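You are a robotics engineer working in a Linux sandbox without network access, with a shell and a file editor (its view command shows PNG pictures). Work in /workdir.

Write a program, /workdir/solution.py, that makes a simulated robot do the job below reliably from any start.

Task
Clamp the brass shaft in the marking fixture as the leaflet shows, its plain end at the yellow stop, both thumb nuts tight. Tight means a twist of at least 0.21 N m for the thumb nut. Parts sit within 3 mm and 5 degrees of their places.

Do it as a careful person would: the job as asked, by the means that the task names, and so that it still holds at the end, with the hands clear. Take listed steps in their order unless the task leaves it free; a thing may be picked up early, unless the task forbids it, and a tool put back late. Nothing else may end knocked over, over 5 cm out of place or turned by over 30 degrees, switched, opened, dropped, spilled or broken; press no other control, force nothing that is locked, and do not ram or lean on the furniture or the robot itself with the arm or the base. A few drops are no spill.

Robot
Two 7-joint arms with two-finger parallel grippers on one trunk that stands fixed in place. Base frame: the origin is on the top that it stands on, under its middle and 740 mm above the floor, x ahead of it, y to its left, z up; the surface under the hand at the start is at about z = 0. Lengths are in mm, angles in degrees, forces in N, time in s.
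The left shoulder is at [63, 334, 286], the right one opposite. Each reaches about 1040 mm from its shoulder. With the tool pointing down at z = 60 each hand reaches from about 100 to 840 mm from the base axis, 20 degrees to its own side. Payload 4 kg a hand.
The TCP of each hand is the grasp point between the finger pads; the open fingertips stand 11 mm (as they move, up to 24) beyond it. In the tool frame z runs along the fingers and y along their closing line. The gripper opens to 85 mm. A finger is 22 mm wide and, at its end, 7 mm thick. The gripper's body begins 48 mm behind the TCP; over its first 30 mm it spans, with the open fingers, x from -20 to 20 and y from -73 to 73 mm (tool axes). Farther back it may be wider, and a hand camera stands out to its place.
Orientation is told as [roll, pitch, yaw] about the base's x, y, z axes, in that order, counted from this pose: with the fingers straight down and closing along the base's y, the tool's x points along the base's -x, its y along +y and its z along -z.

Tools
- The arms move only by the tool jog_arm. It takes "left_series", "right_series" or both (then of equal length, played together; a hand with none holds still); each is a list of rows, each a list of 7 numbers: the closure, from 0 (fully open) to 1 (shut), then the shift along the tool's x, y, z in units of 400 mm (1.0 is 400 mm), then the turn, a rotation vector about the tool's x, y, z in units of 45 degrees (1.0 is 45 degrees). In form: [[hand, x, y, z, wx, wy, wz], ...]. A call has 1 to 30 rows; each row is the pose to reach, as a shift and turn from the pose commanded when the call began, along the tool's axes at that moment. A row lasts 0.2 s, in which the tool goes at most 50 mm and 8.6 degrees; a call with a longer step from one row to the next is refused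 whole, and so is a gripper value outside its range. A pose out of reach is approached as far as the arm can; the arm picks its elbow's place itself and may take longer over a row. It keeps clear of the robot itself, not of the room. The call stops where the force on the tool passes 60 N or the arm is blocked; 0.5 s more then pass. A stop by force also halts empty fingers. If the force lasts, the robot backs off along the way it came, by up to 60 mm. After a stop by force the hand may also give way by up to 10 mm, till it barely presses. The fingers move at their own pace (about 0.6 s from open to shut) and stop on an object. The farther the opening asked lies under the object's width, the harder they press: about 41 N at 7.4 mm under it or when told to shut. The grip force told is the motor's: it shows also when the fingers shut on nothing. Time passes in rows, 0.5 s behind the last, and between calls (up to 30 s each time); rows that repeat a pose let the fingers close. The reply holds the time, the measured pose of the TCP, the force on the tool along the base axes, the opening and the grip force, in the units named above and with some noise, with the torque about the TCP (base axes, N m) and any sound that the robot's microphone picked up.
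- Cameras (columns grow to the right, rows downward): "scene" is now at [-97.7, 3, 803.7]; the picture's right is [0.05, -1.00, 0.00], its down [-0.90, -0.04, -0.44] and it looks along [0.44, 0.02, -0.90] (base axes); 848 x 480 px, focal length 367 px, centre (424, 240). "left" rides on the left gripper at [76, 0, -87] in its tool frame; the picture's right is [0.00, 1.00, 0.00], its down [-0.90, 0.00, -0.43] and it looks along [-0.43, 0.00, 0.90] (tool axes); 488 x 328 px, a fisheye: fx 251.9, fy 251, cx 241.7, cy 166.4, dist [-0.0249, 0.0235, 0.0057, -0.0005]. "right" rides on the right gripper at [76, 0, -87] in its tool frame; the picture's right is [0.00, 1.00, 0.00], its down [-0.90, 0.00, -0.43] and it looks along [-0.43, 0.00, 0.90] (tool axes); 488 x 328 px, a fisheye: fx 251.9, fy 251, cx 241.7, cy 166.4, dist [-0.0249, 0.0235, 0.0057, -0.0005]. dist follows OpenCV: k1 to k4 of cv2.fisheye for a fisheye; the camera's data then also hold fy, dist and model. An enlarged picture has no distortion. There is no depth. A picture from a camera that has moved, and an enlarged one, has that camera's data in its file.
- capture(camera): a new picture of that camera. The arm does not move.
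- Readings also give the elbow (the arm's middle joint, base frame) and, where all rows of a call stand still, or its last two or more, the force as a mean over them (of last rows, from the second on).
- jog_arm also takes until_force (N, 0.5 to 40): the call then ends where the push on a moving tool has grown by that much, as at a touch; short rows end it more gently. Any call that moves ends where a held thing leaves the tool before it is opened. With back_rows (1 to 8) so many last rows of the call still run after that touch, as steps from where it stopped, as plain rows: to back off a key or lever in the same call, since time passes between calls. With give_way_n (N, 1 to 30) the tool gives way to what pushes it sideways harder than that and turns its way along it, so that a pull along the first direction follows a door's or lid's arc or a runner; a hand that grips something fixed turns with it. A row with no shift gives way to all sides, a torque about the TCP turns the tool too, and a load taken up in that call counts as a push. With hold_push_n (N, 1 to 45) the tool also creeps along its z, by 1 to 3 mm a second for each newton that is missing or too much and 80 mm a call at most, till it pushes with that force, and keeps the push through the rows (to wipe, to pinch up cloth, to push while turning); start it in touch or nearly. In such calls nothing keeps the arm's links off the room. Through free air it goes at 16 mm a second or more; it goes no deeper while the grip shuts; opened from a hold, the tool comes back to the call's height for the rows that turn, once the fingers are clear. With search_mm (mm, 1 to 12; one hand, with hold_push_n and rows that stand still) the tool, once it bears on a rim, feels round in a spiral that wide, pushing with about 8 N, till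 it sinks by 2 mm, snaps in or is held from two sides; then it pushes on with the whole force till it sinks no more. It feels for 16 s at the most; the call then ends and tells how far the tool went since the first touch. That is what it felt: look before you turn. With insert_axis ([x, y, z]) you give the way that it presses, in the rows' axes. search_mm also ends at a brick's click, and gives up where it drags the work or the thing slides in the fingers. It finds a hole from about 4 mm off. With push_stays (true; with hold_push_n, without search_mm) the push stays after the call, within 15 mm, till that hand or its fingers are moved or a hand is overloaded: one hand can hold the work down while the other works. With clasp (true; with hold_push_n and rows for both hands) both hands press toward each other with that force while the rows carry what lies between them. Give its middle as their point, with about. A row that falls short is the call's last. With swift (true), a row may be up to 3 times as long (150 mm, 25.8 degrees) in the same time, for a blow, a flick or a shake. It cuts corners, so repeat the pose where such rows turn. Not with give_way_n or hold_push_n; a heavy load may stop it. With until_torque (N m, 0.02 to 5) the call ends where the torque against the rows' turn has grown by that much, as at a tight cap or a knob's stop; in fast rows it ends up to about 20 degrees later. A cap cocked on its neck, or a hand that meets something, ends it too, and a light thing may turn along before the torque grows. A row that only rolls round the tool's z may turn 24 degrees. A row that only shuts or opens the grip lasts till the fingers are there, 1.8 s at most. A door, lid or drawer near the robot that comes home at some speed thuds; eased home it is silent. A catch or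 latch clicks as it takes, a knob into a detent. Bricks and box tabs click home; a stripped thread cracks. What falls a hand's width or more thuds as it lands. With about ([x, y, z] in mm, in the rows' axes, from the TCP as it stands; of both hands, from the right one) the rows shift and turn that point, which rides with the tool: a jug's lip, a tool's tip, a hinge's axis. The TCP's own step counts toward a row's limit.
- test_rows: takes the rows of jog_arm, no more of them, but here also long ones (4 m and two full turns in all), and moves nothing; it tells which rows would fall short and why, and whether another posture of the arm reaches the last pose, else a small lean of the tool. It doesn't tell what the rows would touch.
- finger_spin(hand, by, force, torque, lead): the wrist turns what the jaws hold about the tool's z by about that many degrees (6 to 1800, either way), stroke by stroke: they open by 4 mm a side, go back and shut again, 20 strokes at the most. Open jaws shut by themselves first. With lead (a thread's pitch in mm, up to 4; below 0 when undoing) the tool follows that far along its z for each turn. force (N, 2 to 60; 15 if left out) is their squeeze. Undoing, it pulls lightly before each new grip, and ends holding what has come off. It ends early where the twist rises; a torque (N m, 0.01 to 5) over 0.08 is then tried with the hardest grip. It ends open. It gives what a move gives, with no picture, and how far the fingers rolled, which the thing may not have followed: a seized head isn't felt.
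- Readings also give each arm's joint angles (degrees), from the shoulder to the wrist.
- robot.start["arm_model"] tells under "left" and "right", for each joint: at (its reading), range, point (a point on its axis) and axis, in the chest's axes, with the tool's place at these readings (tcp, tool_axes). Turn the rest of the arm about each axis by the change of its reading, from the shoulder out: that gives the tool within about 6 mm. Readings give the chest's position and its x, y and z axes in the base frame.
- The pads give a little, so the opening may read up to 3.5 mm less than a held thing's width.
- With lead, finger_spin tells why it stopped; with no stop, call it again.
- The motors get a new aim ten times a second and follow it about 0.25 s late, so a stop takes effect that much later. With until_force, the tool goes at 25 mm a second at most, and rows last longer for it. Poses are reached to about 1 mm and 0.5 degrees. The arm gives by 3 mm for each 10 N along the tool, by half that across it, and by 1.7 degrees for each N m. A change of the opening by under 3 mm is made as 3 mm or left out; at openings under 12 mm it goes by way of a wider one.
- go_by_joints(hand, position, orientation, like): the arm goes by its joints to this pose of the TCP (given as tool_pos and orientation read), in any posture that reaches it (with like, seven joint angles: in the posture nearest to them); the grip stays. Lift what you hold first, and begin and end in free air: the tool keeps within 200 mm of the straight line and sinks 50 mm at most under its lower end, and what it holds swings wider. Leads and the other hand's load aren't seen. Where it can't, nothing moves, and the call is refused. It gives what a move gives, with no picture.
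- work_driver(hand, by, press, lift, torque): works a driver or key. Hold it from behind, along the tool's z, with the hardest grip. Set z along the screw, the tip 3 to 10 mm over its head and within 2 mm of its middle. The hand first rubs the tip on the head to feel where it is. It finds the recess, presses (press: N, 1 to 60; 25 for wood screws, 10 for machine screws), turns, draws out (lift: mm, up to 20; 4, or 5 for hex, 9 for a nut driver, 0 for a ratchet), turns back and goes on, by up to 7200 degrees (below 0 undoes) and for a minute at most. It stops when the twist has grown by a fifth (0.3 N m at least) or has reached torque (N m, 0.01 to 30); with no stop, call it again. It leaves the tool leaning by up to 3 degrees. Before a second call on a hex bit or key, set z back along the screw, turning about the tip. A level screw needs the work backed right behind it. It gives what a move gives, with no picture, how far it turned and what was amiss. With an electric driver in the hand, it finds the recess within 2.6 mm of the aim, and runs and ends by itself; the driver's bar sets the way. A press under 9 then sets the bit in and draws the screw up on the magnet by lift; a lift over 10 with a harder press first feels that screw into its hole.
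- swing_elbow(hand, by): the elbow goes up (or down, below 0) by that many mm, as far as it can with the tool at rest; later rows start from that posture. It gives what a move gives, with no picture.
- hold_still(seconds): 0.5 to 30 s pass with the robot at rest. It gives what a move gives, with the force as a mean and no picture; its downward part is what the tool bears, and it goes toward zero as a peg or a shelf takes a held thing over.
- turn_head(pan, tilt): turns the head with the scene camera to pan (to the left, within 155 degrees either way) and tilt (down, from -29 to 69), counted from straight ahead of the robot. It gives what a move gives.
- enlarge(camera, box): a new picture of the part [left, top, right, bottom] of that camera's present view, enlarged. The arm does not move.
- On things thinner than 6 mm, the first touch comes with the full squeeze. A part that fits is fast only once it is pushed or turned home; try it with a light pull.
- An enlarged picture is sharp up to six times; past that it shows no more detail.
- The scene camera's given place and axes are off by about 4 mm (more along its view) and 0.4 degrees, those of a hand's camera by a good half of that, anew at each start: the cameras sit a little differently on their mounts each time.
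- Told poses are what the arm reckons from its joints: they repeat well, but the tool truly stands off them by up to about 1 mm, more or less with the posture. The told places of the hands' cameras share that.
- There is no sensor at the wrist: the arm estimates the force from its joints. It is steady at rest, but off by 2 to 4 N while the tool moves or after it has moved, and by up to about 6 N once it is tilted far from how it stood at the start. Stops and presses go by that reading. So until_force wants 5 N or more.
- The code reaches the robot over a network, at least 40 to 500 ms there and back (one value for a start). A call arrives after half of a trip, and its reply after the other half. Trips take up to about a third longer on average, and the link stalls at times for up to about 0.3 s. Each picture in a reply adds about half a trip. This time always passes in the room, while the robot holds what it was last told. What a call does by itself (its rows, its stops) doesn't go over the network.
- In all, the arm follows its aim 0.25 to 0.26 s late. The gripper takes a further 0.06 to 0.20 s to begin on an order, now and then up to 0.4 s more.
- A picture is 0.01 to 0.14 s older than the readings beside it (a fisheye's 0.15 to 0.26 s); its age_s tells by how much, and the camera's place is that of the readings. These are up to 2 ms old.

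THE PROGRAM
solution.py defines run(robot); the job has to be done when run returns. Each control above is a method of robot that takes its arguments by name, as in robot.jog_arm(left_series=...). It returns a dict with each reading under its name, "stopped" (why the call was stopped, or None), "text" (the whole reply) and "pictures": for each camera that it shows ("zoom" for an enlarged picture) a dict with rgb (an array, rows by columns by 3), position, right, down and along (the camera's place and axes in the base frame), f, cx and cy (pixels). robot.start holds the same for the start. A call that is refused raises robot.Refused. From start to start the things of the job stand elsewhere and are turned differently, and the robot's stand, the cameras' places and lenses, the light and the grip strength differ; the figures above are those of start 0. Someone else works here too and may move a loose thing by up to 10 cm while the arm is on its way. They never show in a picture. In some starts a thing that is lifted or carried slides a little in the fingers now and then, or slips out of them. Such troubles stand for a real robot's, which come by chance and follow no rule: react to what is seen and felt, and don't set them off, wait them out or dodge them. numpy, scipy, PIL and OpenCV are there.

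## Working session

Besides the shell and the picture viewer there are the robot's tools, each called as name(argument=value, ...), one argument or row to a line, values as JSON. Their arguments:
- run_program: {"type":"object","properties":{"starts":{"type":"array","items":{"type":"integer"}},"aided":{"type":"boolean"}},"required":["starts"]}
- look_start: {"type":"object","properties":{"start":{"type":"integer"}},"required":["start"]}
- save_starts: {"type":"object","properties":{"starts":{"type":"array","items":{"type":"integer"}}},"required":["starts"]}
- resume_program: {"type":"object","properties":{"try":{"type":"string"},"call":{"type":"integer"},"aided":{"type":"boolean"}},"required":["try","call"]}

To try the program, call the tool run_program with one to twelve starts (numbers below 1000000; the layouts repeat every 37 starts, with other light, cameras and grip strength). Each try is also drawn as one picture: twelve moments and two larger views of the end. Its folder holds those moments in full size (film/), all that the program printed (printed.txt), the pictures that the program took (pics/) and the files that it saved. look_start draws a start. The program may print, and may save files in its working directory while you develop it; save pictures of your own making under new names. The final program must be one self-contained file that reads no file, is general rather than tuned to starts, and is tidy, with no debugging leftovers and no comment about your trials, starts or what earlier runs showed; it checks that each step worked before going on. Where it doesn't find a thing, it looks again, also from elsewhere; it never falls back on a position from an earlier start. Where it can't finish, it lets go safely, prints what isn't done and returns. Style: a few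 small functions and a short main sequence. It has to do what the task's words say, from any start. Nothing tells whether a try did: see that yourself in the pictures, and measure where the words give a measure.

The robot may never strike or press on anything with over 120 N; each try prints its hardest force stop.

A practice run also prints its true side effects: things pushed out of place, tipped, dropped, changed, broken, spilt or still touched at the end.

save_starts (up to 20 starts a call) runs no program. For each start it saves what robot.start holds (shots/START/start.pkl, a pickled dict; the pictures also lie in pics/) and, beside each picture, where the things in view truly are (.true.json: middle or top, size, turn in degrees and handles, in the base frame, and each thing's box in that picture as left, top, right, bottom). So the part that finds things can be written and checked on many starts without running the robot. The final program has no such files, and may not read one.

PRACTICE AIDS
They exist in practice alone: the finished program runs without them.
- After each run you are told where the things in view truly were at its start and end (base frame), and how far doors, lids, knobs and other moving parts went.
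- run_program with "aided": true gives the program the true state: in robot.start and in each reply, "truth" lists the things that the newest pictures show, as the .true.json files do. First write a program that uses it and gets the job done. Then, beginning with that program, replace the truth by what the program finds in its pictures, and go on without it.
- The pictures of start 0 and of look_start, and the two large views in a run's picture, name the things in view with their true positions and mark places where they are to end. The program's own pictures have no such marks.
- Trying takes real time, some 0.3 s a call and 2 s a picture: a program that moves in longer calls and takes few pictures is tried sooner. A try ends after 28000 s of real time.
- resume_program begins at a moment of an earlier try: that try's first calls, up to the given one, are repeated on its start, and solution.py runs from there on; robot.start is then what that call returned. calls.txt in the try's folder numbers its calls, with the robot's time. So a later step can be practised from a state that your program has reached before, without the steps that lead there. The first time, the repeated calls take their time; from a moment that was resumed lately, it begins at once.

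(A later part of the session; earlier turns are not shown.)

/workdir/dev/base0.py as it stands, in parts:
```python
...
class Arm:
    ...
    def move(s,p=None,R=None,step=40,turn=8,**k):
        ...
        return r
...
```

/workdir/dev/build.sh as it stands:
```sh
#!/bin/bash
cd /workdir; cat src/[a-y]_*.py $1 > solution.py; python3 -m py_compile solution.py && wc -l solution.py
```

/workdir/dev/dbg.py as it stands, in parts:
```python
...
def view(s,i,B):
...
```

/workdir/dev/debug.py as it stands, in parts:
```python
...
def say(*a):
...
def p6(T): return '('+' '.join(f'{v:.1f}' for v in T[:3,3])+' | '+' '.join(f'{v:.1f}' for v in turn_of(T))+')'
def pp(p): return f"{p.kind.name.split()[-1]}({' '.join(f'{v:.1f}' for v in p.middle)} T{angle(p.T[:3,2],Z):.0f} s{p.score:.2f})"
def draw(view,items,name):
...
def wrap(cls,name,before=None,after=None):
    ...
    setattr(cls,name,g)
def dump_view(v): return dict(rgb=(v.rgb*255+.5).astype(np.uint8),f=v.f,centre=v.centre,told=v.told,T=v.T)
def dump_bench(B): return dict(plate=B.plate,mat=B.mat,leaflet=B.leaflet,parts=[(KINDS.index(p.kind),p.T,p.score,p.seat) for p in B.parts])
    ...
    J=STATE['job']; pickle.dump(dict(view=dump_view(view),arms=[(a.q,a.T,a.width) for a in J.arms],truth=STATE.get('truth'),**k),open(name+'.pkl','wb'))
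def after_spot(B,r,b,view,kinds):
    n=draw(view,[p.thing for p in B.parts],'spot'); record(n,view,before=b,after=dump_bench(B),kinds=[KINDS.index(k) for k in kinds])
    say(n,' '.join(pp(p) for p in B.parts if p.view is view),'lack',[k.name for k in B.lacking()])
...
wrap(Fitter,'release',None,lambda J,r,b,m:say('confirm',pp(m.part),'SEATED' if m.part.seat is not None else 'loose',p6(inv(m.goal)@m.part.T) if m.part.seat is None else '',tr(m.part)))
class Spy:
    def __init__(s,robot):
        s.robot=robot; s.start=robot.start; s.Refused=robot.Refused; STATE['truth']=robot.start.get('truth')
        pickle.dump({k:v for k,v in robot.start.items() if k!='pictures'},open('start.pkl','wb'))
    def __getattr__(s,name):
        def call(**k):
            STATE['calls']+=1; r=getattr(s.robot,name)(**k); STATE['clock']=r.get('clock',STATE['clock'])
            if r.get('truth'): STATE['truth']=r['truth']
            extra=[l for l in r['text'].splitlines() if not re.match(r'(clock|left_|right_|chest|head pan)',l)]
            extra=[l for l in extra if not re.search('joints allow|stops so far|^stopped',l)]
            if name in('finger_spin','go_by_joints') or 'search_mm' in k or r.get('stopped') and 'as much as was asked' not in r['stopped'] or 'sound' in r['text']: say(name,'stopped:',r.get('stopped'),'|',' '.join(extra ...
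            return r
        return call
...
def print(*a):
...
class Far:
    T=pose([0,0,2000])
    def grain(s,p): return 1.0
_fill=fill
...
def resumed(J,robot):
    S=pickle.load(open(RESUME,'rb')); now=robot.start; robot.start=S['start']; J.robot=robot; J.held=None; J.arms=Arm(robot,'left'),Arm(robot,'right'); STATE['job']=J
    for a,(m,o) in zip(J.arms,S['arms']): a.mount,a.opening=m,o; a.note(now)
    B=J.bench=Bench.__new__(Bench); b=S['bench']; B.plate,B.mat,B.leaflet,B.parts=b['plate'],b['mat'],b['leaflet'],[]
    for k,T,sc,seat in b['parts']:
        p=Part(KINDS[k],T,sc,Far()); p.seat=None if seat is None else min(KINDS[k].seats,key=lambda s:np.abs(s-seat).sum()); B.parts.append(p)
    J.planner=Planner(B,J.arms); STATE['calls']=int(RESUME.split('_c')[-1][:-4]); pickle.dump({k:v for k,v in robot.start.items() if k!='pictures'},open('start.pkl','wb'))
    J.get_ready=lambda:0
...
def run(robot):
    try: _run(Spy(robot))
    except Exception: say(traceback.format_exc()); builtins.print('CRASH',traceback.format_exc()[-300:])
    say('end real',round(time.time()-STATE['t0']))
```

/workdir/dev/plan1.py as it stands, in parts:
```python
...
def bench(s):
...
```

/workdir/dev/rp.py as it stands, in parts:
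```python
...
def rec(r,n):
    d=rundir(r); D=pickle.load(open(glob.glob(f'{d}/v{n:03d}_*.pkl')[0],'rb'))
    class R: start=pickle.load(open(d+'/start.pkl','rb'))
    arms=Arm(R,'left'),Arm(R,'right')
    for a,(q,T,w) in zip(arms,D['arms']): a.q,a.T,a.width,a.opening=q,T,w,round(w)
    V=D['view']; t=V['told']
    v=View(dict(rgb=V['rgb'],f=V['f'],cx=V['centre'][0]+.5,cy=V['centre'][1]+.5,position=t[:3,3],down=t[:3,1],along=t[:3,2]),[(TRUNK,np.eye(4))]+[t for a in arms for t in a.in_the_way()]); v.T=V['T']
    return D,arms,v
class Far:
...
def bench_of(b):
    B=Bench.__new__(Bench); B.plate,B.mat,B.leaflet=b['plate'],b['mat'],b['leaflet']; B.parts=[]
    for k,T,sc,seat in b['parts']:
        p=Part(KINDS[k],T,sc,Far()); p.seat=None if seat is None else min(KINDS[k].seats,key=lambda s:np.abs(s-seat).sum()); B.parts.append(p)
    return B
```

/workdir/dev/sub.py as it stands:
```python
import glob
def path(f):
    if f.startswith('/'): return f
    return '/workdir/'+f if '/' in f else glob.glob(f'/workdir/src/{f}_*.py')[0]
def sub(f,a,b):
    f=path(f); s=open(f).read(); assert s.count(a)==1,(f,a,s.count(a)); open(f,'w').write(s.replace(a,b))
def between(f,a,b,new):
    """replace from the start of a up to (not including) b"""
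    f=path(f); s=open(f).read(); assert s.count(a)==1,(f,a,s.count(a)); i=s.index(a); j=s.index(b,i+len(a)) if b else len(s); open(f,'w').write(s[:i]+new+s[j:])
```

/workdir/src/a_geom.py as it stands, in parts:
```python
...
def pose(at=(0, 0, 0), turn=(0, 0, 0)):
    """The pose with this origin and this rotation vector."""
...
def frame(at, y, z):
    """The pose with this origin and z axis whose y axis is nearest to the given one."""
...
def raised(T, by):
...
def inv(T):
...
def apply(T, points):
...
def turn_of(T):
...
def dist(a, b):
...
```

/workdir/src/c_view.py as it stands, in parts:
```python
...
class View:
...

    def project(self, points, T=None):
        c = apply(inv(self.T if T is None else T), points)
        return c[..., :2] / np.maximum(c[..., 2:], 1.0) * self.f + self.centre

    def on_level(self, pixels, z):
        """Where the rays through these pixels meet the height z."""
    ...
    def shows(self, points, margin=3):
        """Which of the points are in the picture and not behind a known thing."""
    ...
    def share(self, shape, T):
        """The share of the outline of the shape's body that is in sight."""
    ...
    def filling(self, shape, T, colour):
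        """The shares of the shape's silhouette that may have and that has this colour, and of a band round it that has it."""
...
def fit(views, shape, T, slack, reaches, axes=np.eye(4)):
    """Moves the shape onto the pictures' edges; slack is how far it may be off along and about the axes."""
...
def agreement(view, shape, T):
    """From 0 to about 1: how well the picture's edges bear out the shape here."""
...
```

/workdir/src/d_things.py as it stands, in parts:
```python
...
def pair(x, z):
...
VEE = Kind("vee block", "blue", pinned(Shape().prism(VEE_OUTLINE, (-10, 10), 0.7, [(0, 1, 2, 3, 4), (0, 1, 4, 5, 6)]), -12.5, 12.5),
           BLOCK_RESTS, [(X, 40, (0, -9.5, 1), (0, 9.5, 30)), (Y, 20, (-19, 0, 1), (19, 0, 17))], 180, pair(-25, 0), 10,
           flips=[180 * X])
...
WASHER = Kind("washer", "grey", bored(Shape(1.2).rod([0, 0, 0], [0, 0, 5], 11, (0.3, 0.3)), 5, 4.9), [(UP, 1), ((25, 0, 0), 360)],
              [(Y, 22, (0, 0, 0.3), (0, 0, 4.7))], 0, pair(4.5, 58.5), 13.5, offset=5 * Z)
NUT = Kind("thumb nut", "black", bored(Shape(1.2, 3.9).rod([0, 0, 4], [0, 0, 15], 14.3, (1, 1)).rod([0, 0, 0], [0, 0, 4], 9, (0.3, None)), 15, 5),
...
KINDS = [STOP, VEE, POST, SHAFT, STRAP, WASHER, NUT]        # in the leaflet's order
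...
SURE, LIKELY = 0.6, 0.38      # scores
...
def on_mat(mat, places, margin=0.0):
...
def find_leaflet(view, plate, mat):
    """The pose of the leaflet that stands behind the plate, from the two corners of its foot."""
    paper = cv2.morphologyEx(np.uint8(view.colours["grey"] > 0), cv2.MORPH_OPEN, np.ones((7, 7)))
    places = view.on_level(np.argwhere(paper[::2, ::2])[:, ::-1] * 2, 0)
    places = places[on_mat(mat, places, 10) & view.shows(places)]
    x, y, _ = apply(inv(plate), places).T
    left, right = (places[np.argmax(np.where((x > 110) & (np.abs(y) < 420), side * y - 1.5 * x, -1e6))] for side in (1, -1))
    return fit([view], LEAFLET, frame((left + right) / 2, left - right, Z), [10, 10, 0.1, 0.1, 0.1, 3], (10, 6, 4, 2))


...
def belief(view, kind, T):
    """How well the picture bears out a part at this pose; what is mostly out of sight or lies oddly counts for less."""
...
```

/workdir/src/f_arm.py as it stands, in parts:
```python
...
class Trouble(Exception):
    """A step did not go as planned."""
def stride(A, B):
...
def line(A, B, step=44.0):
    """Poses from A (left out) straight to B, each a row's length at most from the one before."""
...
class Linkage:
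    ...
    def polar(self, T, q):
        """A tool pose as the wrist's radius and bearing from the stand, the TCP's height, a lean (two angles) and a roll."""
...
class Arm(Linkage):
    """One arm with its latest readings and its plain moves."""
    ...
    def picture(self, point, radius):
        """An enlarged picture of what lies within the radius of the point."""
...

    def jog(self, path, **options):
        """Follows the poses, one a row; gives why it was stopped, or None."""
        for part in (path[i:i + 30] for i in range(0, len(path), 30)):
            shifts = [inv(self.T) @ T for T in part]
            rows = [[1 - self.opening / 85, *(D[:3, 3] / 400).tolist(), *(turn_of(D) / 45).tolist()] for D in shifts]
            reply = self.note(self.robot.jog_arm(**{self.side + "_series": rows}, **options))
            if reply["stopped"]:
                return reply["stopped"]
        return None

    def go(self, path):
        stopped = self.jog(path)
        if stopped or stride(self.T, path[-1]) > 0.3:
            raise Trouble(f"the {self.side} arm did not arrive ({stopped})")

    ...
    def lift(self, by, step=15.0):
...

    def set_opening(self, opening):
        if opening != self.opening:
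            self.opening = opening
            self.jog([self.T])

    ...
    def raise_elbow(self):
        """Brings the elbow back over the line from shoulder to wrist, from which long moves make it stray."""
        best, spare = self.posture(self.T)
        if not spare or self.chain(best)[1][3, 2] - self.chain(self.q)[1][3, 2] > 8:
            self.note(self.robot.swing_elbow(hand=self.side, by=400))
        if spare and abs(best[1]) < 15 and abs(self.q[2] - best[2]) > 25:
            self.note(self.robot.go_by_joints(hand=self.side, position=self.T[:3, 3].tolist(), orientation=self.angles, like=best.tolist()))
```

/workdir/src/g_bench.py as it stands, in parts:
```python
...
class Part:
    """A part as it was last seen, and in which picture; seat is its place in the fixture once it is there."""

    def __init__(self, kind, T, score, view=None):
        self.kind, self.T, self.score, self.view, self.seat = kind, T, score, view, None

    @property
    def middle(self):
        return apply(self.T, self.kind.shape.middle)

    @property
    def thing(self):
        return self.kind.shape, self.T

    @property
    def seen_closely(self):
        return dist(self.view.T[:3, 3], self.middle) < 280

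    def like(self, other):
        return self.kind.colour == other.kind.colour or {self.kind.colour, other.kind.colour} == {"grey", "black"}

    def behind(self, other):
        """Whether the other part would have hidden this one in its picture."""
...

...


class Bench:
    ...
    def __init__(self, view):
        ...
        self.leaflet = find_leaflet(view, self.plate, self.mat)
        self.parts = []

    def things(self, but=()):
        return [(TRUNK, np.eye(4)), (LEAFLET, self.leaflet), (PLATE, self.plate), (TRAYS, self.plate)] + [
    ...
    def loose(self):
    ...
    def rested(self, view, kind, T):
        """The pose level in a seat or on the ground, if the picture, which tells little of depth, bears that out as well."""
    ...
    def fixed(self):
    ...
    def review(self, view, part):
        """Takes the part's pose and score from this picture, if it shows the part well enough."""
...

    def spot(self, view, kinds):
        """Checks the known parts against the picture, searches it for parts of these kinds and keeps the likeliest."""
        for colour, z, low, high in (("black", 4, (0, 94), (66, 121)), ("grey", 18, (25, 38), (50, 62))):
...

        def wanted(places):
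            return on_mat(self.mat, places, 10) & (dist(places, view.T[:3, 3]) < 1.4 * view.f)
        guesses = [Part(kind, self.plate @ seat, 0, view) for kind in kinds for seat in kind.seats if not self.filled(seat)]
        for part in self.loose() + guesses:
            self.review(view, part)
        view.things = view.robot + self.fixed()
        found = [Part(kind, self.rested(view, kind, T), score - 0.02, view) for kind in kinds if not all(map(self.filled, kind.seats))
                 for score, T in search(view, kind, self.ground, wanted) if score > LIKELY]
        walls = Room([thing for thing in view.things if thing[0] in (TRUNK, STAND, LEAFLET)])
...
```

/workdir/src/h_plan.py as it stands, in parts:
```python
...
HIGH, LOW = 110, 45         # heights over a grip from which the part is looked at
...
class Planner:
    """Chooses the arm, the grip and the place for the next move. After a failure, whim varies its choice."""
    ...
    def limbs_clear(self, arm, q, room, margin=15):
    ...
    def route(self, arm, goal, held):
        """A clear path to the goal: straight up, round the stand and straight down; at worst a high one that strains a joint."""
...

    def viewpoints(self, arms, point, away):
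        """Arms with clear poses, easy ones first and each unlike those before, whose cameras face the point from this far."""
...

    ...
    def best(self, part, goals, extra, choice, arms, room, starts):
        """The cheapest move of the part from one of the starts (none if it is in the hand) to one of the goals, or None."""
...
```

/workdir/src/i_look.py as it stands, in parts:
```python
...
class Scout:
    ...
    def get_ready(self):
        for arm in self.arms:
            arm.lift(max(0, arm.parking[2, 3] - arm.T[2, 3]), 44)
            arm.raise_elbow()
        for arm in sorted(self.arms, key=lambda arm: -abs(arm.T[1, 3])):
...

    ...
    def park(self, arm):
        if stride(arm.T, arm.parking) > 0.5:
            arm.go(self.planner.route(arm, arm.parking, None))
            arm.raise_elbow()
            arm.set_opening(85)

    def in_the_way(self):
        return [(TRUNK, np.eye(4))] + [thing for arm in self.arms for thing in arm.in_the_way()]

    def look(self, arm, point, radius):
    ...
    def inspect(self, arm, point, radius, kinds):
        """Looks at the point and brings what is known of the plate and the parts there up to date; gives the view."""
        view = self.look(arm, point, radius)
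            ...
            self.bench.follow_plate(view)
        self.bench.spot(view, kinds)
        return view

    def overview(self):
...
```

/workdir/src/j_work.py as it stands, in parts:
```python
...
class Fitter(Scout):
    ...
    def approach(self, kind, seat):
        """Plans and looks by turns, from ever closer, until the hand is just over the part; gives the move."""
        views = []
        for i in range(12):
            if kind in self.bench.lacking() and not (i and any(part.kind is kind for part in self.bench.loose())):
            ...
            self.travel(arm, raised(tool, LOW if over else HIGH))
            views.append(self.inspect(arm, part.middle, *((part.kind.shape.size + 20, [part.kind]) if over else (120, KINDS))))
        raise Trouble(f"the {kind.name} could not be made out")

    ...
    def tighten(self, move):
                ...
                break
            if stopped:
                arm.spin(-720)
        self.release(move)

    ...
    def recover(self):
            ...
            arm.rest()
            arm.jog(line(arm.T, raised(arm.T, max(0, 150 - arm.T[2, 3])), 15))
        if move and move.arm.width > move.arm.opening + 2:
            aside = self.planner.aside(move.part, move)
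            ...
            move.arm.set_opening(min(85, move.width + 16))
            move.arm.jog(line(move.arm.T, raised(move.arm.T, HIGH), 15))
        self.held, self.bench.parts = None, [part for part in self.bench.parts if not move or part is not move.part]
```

View /tmp/a.png

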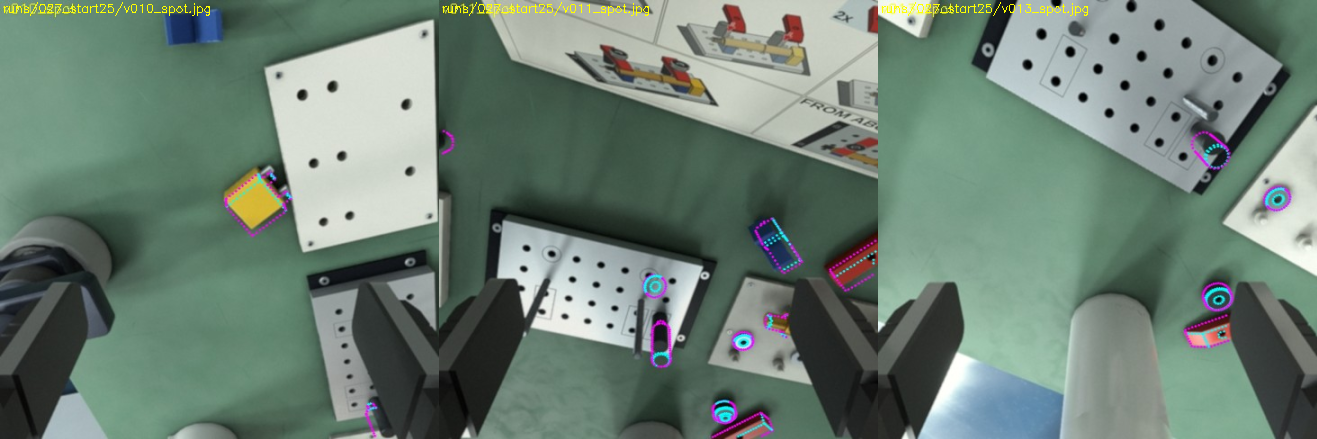

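```bash
cd /workdir; dev/py - <<'E'
from r1 import *
D,arms,v=rec('027_start25',10); B=bench_of(D['before']); p=[p for p in B.parts if p.kind is VEE and p.middle[1]>0][0]
v.things=v.robot+B.fixed(); print(v.share(VEE.shape,p.T), v.grain(p.middle))
for flip in VEE.flips:
    T=fit([v], VEE.shape, p.T @ flip, [5, 5, 5, 4, 4, 10], (5, 4, 3, 2, 1, 1, 0.5)); print(p6(inv(p.T)@T),belief(v,VEE,T),agreement(v,VEE.shape,T),v.filling(VEE.shape,T,'blue'),v.share(VEE.shape,T))
print([t['centre'] for t in D['truth'] if 'vee' in t['name']],p.middle)
cv2.imwrite('/tmp/a.png',draw(v,[p.thing],2)[:300,200:700])
E
grep -n '\.view\b' src/*.py dev/debug.py dev/rp.py dev/plan1.py | cut -c1-170
```

```text
1.0 0.6880614077841827
(2.4 -0.9 1.2 | 0.0 -0.1 0.1) 0.2963561488598002 0.19936992784141652 [np.float64(0.7873407950598224), np.float64(0.7873407950598224), np.float64(0.2142051860202931)] 1.0
(1.8 0.6 28.9 | 179.9 -3.9 1.5) 0.1702449945174493 0.08174693927544208 [np.float64(0.7110930516050387), np.float64(0.7110930516050387), np.float64(0.17679202828672452)] 1.0
[[197.0, 169.0, 21.0], [414.0, -357.0, 21.0]] [198.7 165.5  20.8]
src/g_bench.py:32:        self.kind, self.T, self.score, self.view, self.seat = kind, T, score, view, None
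src/g_bench.py:44:        return dist(self.view.T[:3, 3], self.middle) < 280
src/g_bench.py:51:        return other.kind.shape.hides(apply(inv(other.T), [self.middle]), apply(inv(other.T), self.view.T[:3, 3]), -1.0)[0]
src/g_bench.py:126:        if share > 0.6 and view.grain(part.middle) < max(0.7, part.view.grain(part.middle)):
src/g_bench.py:129:            if part.score and dist(view.T[:2, 3], part.view.T[:2, 3]) < 30 and dist(apply(T, shape.middle), part.middle) < 6:
src/g_bench.py:130:                T = fit([view, part.view], shape, T, [3, 3, 3, 3, 3, 5], (2, 1, 0.5, 0.5))
src/g_bench.py:133:                part.T, part.score, part.view = self.rested(view, kind, T), score, view
src/j_work.py:19:            over = dist(arm.T[:2, 3], tool[:2, 3]) < 25 and part.view in views[-2:]      # a stud may hide it in the last look
dev/debug.py:30:    say(n,' '.join(pp(p) for p in B.parts if p.view is view),'lack',[k.name for k in B.lacking()])
```

View /tmp/a.png

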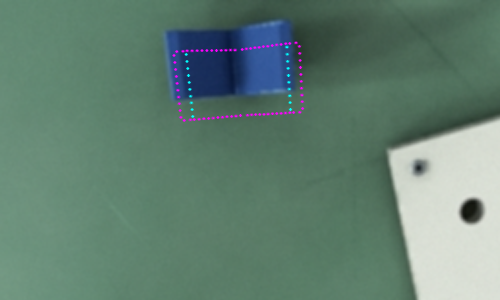

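```bash
cd /workdir; dev/py - <<'E'
from sub import *
# 1. parts no longer keep their pictures
sub('c','''    def project(self, points, T=None):
        c = apply(inv(self.T if T is None else T), points)
''','''    @property
    def eye(self):
        return tuple(self.T[:3, 3])

    def project(self, points):
        c = apply(inv(self.T), points)
''')
sub('g','''    """A part as it was last seen, and in which picture; seat is its place in the fixture once it is there."""

    def __init__(self, kind, T, score, view=None):
        self.kind, self.T, self.score, self.view, self.seat = kind, T, score, view, None
''','''    """A part as it was last seen, from where and how finely; seat is its place in the fixture once it is there."""

    def __init__(self, kind, T, score, view):
        self.kind, self.seat = kind, None
        self.note(T, score, view)

    def note(self, T, score, view):
        self.T, self.score, self.eye, self.grain = T, score, view.eye, view.grain(T[:3, 3])
''')
sub('g','dist(self.view.T[:3, 3], self.middle) < 280','dist(self.eye, self.middle) < 280')
sub('g','apply(inv(other.T), self.view.T[:3, 3]), -1.0)[0]','apply(inv(other.T), self.eye), -1.0)[0]')
sub('g','''        self.parts = []

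    def things''','''        self.parts, self.last_view = [], view

    def things''')
between('g','        if share > 0.6 and view.grain','    def spot(','''        if share > 0.6 and view.grain(part.middle) < max(0.7, part.grain):
            fits = [fit([view], shape, part.T @ flip, [5, 5, 5, 4, 4, 10], (5, 4, 3, 2, 1, 1, 0.5)) for flip in kind.flips]
            T = max(fits, key=lambda T: belief(view, kind, T))
            nearer = part.eye == self.last_view.eye and dist(view.eye[:2], part.eye[:2]) < 30
            if nearer and part.score and dist(apply(T, shape.middle), part.middle) < 6:
                T = fit([view, self.last_view], shape, T, [3, 3, 3, 3, 3, 5], (2, 1, 0.5, 0.5))
            score = belief(view, kind, T)
            if score > LIKELY or share > 0.85:
                part.note(self.rested(view, kind, T), score, view)

''')
sub('g','''    def spot(self, view, kinds):
        """Checks the known parts against the picture, searches it for parts of these kinds and keeps the likeliest."""''',
'''    def spot(self, view, kinds, point=0 * Z, radius=np.inf):
        """Checks the known parts against the picture, searches it round the point for these kinds and keeps the likeliest."""''')
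sub('g','''            return on_mat(self.mat, places, 10) & (dist(places, view.T[:3, 3]) < 1.4 * view.f)
''','''            near = dist(places, view.eye) < min(1.4 * view.f, 2.4 * view.eye[2])
            return near & on_mat(self.mat, places, 10) & (dist(places[:, :2], point[:2]) < radius)
''')
sub('g','''        for part in self.loose() + guesses:
            self.review(view, part)
        view.things = view.robot + self.fixed()
''','''        for part in self.loose() + guesses:
            self.review(view, part)
        kinds = [kind for kind in KINDS if kind in kinds or any(p.kind is kind and p.eye == view.eye and p.score < SURE for p in self.loose())]
        view.things, self.last_view = view.robot + self.fixed(), view
''')
sub('i','''        self.bench.spot(view, kinds)
        return view
''','''        self.bench.spot(view, kinds, point, radius + 25)
        return view.eye
''')
sub('i','up to date; gives the view."""','up to date; gives the eye."""')
sub('j','        views = []\n','        eyes = []\n')
sub('j','part.view in views[-2:]','part.eye in eyes[-2:]')
sub('j','views.append(self.inspect','eyes.append(self.inspect')
# 2. leaflet
sub('d','''    places = view.on_level(np.argwhere(paper[::2, ::2])[:, ::-1] * 2, 0)
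    places = places[on_mat(mat, places, 10) & view.shows(places)]
    x, y, _ = apply(inv(plate), places).T
    left, right = (places[np.argmax(np.where((x > 110) & (np.abs(y) < 420), side * y - 1.5 * x, -1e6))] for side in (1, -1))
''','''    pixels = np.argwhere(paper[::2, ::2]) * 2
    patch = cv2.connectedComponents(cv2.dilate(paper, np.ones((13, 13))))[1][tuple(pixels.T)]
    places = view.on_level(pixels[:, ::-1], 0)
    x, y, _ = apply(inv(plate), places).T
    behind = on_mat(mat, places, 10) & view.shows(places) & (x > 110)
    behind &= patch == np.bincount(patch[behind]).argmax()
    left, right = (places[np.argmax(np.where(behind, side * y - 1.5 * x, -1e6))] for side in (1, -1))
''')
# 4. test_rows
between('f','    def jog(self, path','    def go(self','''    def series(self, path):
        """The poses as the rows of one call."""
        shifts = [inv(self.T) @ T for T in path]
        return {self.side + "_series": [[1 - self.opening / 85, *(D[:3, 3] / 400).tolist(), *(turn_of(D) / 45).tolist()] for D in shifts]}

    def can_follow(self, path):
        return "fall short" not in self.robot.test_rows(**self.series(path[::-(len(path) // 30 + 1)][::-1]))["text"]

    def jog(self, path, **options):
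        """Follows the poses, one a row; gives why it was stopped, or None."""
        for i in range(0, len(path), 30):
            stopped = self.note(self.robot.jog_arm(**self.series(path[i:i + 30]), **options))["stopped"]
            if stopped or i + 30 < len(path) and stride(self.T, path[i + 29]) > 0.13:
                return stopped or "it fell short"
        return None

''')
sub('f','''            self.note(self.robot.go_by_joints(hand=self.side, position=self.T[:3, 3].tolist(), orientation=self.angles, like=best.tolist()))
''','''            with contextlib.suppress(self.robot.Refused):
                self.note(self.robot.go_by_joints(hand=self.side, position=self.T[:3, 3].tolist(), orientation=self.angles, like=best.tolist()))
''')
sub('d','pair(4.5, 58.5), 13.5, offset=5 * Z)','pair(4.5, 58.5), 10.5, offset=8 * Z)')
E
grep -n 'project(.*,.*)' src/*.py | grep -v 'def ' | cut -c1-160; grep -n 'told' src/*.py | cut -c1-140; sed -n '/def route/,/no clear path/p' src/h_plan.py
```

```text
src/c_view.py:59:        u = self.project(apply(T, points))
src/c_view.py:60:        along = unit(self.project(apply(T, points + 0.1 * tangents)) - u)
src/c_view.py:181:            miss, *nudged = (np.sum((target - view.project(apply(N, points))) * normals, axis=1) for N in [T] + nudges)
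src/c_view.py:202:    return pose(shifts[np.argmax(view.edges_at(view.project(apply(T, points) + shifts[:, None]), normals) @ weights)]) @ T
src/c_view.py:211:    found = clear * np.exp(-(dist(target, view.project(apply(T, points))) / near) ** 2)
src/d_things.py:126:    return view.edges_at(u - view.project(anchor), normals, spots) @ np.float32(weights / weights.sum())
src/i_look.py:62:        corners = np.clip(view.project(list(itertools.product(*AREA.T, [0]))), 0, whole)
src/c_view.py:13:        self.told = frame(picture["position"], picture["down"], picture["along"])
src/c_view.py:14:        self.T, self.robot, self.things = self.told @ mount, robot, robot
src/d_things.py:83:        """The poses that can't be told from this one; of a round part, some with a level y axis."""
    def route(self, arm, goal, held):
        """A clear path to the goal: straight up, round the stand and straight down; at worst a high one that strains a joint."""
        room, (pieces, pads) = self.room([held.part] if held else ()), hand(arm.opening, arm.opening)
        if held:
            load = apply(inv(held.grasp), held.part.kind.shape.pieces)
            pieces, pads = np.vstack([pieces, load]), np.r_[pads, np.zeros(len(load))]
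        ends = (arm.T, arm.q), (goal, arm.posture(goal)[0])
        a, b = (arm.polar(*end) for end in ends)

        def margin(*tools):
            return min(10, *(dist(T[:2, 3], end[:2, 3]) / 6 - 1 for T in tools for end in (arm.T, goal)))
        upright, strained = [arm.polar(frame(T[:3, 3], T[:3, 1], -Z), q) for T, q in ends], None
        for vias, height in itertools.product([[], upright] + [[[r, c[1], 0, 0, 0, c[5]] for c in (a, b)] for r in (340, 270)],
                                              (0, 120, 160, 210, 270, 330)):
            stops = [a, *(np.r_[c[:2], max(c[2], height, min(a[2], b[2])), c[3:]] for c in (a, *vias, b)), b]
            legs = [arm.arc(*two) for two in itertools.pairwise(stops)]
            path, across = sum(legs, []), slice(len(legs[0]) - 1, 1 - len(legs[-1]) or None)
            if all(room.gaps(np.hstack([apply(A, pieces), apply(B, pieces)]) - 6 * Z, pads + margin(A, B))[0] > 0
                   for A, B in itertools.pairwise(path[across])):
                postures = arm.track(arm.q, path)
                if postures and all(self.limbs_clear(arm, q, room, -5) for q in postures[across]):
                    return path
                if vias and height > 200 and not postures:
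                    strained = strained or path
        if strained:
            return strained
        raise Trouble(f"the {arm.side} arm found no clear path")
```

```bash
cd /workdir; dev/py - <<'E'
from sub import *
sub('f','''            if stopped or i + 30 < len(path) and stride(self.T, path[i + 29]) > 0.13:
                return stopped or "it fell short"
''','''            if stopped:
                return stopped
''')
sub('h','''        upright, strained = [arm.polar(frame(T[:3, 3], T[:3, 1], -Z), q) for T, q in ends], None
''','''        upright, strained = [arm.polar(frame(T[:3, 3], T[:3, 1], -Z), q) for T, q in ends], []
''')
between('h','                if postures and all(self.limbs_clear(arm, q, room, -5)','    def viewpoints','''                if postures and all(self.limbs_clear(arm, q, room, -5) for q in postures[across]) and arm.can_follow(path):
                    return path
                if height > 200 and not postures:
                    strained.append(path)
        for path in filter(arm.can_follow, strained):
            return path
        raise Trouble(f"the {arm.side} arm found no clear path")

''')
sub('c','''        self.told = frame(picture["position"], picture["down"], picture["along"])
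        self.T, self.robot, self.things = self.told @ mount, robot, robot
''','''        self.T = frame(picture["position"], picture["down"], picture["along"]) @ mount
        self.robot = self.things = robot
''')
sub('i','''        if stride(arm.T, arm.parking) > 0.5:
            arm.go(self.planner.route(arm, arm.parking, None))
''','''        if stride(arm.T, arm.parking) > 0.5:
            try:
                arm.go(self.planner.route(arm, arm.parking, None))
            except Trouble:
                arm.rise(arm.parking[2, 3])
                arm.raise_elbow()
                arm.go(self.planner.route(arm, arm.parking, None))
''')
sub('i','''            arm.lift(max(0, arm.parking[2, 3] - arm.T[2, 3]), 44)
''','''            arm.rise(arm.parking[2, 3])
''')
sub('f','''    def set_opening(''','''    def rise(self, height):
        """Goes straight up to this height, or as far as it can."""
        if self.T[2, 3] < height:
            self.jog(line(self.T, raised(self.T, height - self.T[2, 3]), 25))

    def set_opening(''')
sub('j','''            arm.jog(line(arm.T, raised(arm.T, max(0, 150 - arm.T[2, 3])), 15))
''','''            arm.rise(150)
''')
sub('j','''            move.arm.jog(line(move.arm.T, raised(move.arm.T, HIGH), 15))
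''','''            move.arm.rise(move.arm.T[2, 3] + HIGH)
''')
# dev helpers
sub('dev/debug.py','told=v.told,T=v.T','told=v.T,T=v.T')
sub('dev/debug.py','def after_spot(B,r,b,view,kinds):','def after_spot(B,r,b,view,kinds,*near):')
sub('dev/debug.py','kinds=[KINDS.index(k) for k in kinds])','kinds=[KINDS.index(k) for k in kinds],near=near)')
sub('dev/debug.py','if p.view is view','if p.eye==view.eye')
for f in ('dev/debug.py','dev/rp.py'):
    sub(f,'    T=pose([0,0,2000])\n','    T=pose([0,0,2000]); eye=(0,0,2000)\n')
sub('dev/debug.py',"    J.planner=Planner(B,J.arms);","    B.last_view=Far(); J.planner=Planner(B,J.arms);")
sub('dev/rp.py',"B.parts=[]\n","B.parts=[]; B.last_view=Far()\n")
sub('dev/rp.py',"    return D,arms,v","    for a in arms: a.can_follow=lambda path:True\n    return D,arms,v")
sub('dev/debug.py',"            if name in(","            if name=='test_rows':\n                if 'fall short' in r['text']: say('TEST',r['text'][:230])\n                return r\n            if name in(")
sub('dev/debug.py',"class Spy:","""_go=Arm.go
def go(A,path):
    T0,q0=A.T,A.q
    try: _go(A,path)
    except Trouble: say('NOGO from',p6(T0),q0,'to',p6(path[-1]),len(path),'at',p6(A.T),A.q); raise
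Arm.go=go
wrap(Scout,'survey',None,lambda J,r,b,*a:say('surveyed; leaflet',p6(J.bench.leaflet),[t['centre'] for t in STATE.get('truth') or [] if 'leaf' in t['name']]))
class Spy:""")
sub('dev/debug.py',"say('end real',round(time.time()-STATE['t0']))","import resource; say('end real',round(time.time()-STATE['t0']),'cpu',round(time.process_time()),'MB',resource.getrusage(0).ru_maxrss//1024)")
E
dev/py - <<'E'
from r1 import *
import time
for n in (1,27,37,53):
    D,arms,v=rec('027_start5',n); B=bench_of(D['after']); print(p6(find_leaflet(v,B.plate,B.mat)))
worst=0
for f in sorted(glob.glob('/workdir/runs/02[4-7]*/v*_spot.pkl')):
    import os
    if os.path.getsize(f)<3e6: continue
    r=f.split('/')[3]; n=int(f.split('/')[4][1:4]); D,arms,v=rec(r,n); B=bench_of(D['after']); L=find_leaflet(v,B.plate,B.mat)
    d=dist(L[:3,3],B.leaflet[:3,3]); print(r,n,round(d),end='; ')
print()
D,arms,v=rec('027_start25',10); B=bench_of(D['before']); B.spot(v,[WASHER],np.array([170,0,0]),225); print([pp(p) for p in B.parts if p.eye==v.eye])
E
```

```text
(418.2 -74.0 0.0 | 0.0 0.0 5.3)
(419.0 -71.7 0.0 | 0.0 0.0 5.3)
(513.8 210.6 0.0 | 0.0 0.0 -0.0)
(510.0 209.4 0.0 | 0.0 0.0 0.1)
024_start0 1 0; 024_start0 41 0; 024_start7 1 0; 024_start7 24 0; 024_start7 34 0; 024_start7 49 0; 024_start7 53 0; 024_start7 57 0; 024_start7 93 0; 025_start2 1 0; 025_start2 76 0; 025_start2 91 0; 025_start2 106 0; 025_start3 1 0; 025_start3 45 0; 025_start3 50 0; 025_start3 54 0; 025_start3 59 0; 025_start3 64 0; 025_start3 69 0; 025_start3 74 0; 025_start5 1 0; 025_start5 6 0; 025_start5 19 76; 025_start5 46 0; 025_start5 57 0; 025_start5 70 0; 025_start5 83 0; 025_start5 87 0; 025_start5 91 0; 025_start5 95 0; 025_start9 1 0; 025_start9 29 0; 025_start9 34 0; 025_start9 39 0; 025_start9 44 0; 025_start9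 49 0; 025_start9 54 0; 025_start9 59 0; 025_start9 70 0; 025_start9 122 0; 026_start1 1 0; 026_start1 46 0; 026_start1 57 0; 026_start1 89 0; 026_start14 1 0; 026_start14 7 0; 026_start14 22 0; 026_start14 49 0; 026_start14 101 0; 026_start21 1 0; 026_start21 20 0; 026_start21 45 0; 026_start21 51 0; 026_start21 88 0; 026_start21 104 0; 026_start21 130 0; 026_start25 1 0; 026_start29 1 0; 026_start29 19 0; 026_start29 22 0; 026_start29 25 0; 026_start29 28 0; 026_start3 1 0; 026_start3 20 0; 027_start14 1 0; 027_start14 59 0; 027_start14 73 0; 027_start14 80 0; 027_start2 1 0; 027_start2 81 0; 027_start2 96 0; 027_start24 1 0; 027_start24 41 56; 027_start24 48 56; 027_start24 89 0; 027_start24 100 0; 027_start24 123 0; 027_start24 129 0; 027_start24 139 92; 027_start25 1 0; 027_start25 29 0; 027_start29 1 0; 027_start29 70 0; 027_start29 87 0; 027_start5 1 0; 027_start5 27 87; 027_start5 37 91; 027_start5 53 91; 027_start5 57 91; 027_start5 61 91; 
['stop(214.5 22.8 9.1 T90 s0.95)', 'block(197.6 172.0 20.8 T0 s0.87)']
```

```bash
cd /workdir; dev/py - <<'E'
from r1 import *
for r,ns in (('025_start5',(1,19)),('027_start24',(1,41,48,139))):
  for n in ns:
    D,arms,v=rec(r,n); B=bench_of(D['after']); print(r,n,p6(find_leaflet(v,B.plate,B.mat)),p6(B.leaflet))
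E
dev/build.sh "src/z_main.py dev/debug.py"
```

```text
025_start5 1 (418.3 -73.8 0.0 | 0.0 0.0 5.3) (418.3 -73.8 0.0 | 0.0 0.0 5.3)
025_start5 19 (418.3 -73.8 0.0 | 0.0 0.0 5.3) (430.4 1.7 -0.0 | 0.0 -0.0 2.1)
027_start24 1 (448.9 -234.8 0.0 | -0.0 0.0 3.2) (448.9 -234.8 0.0 | -0.0 0.0 3.2)
027_start24 41 (448.9 -235.3 0.0 | -0.0 0.0 3.2) (445.7 -179.1 0.0 | -0.0 0.0 3.2)
027_start24 48 (448.9 -235.3 0.0 | -0.0 0.0 3.2) (445.7 -179.2 0.0 | -0.0 0.0 3.2)
027_start24 139 (450.6 -234.7 0.0 | -0.0 0.0 3.2) (417.9 -148.5 0.0 | -0.0 0.0 9.9)
1697 solution.py
```

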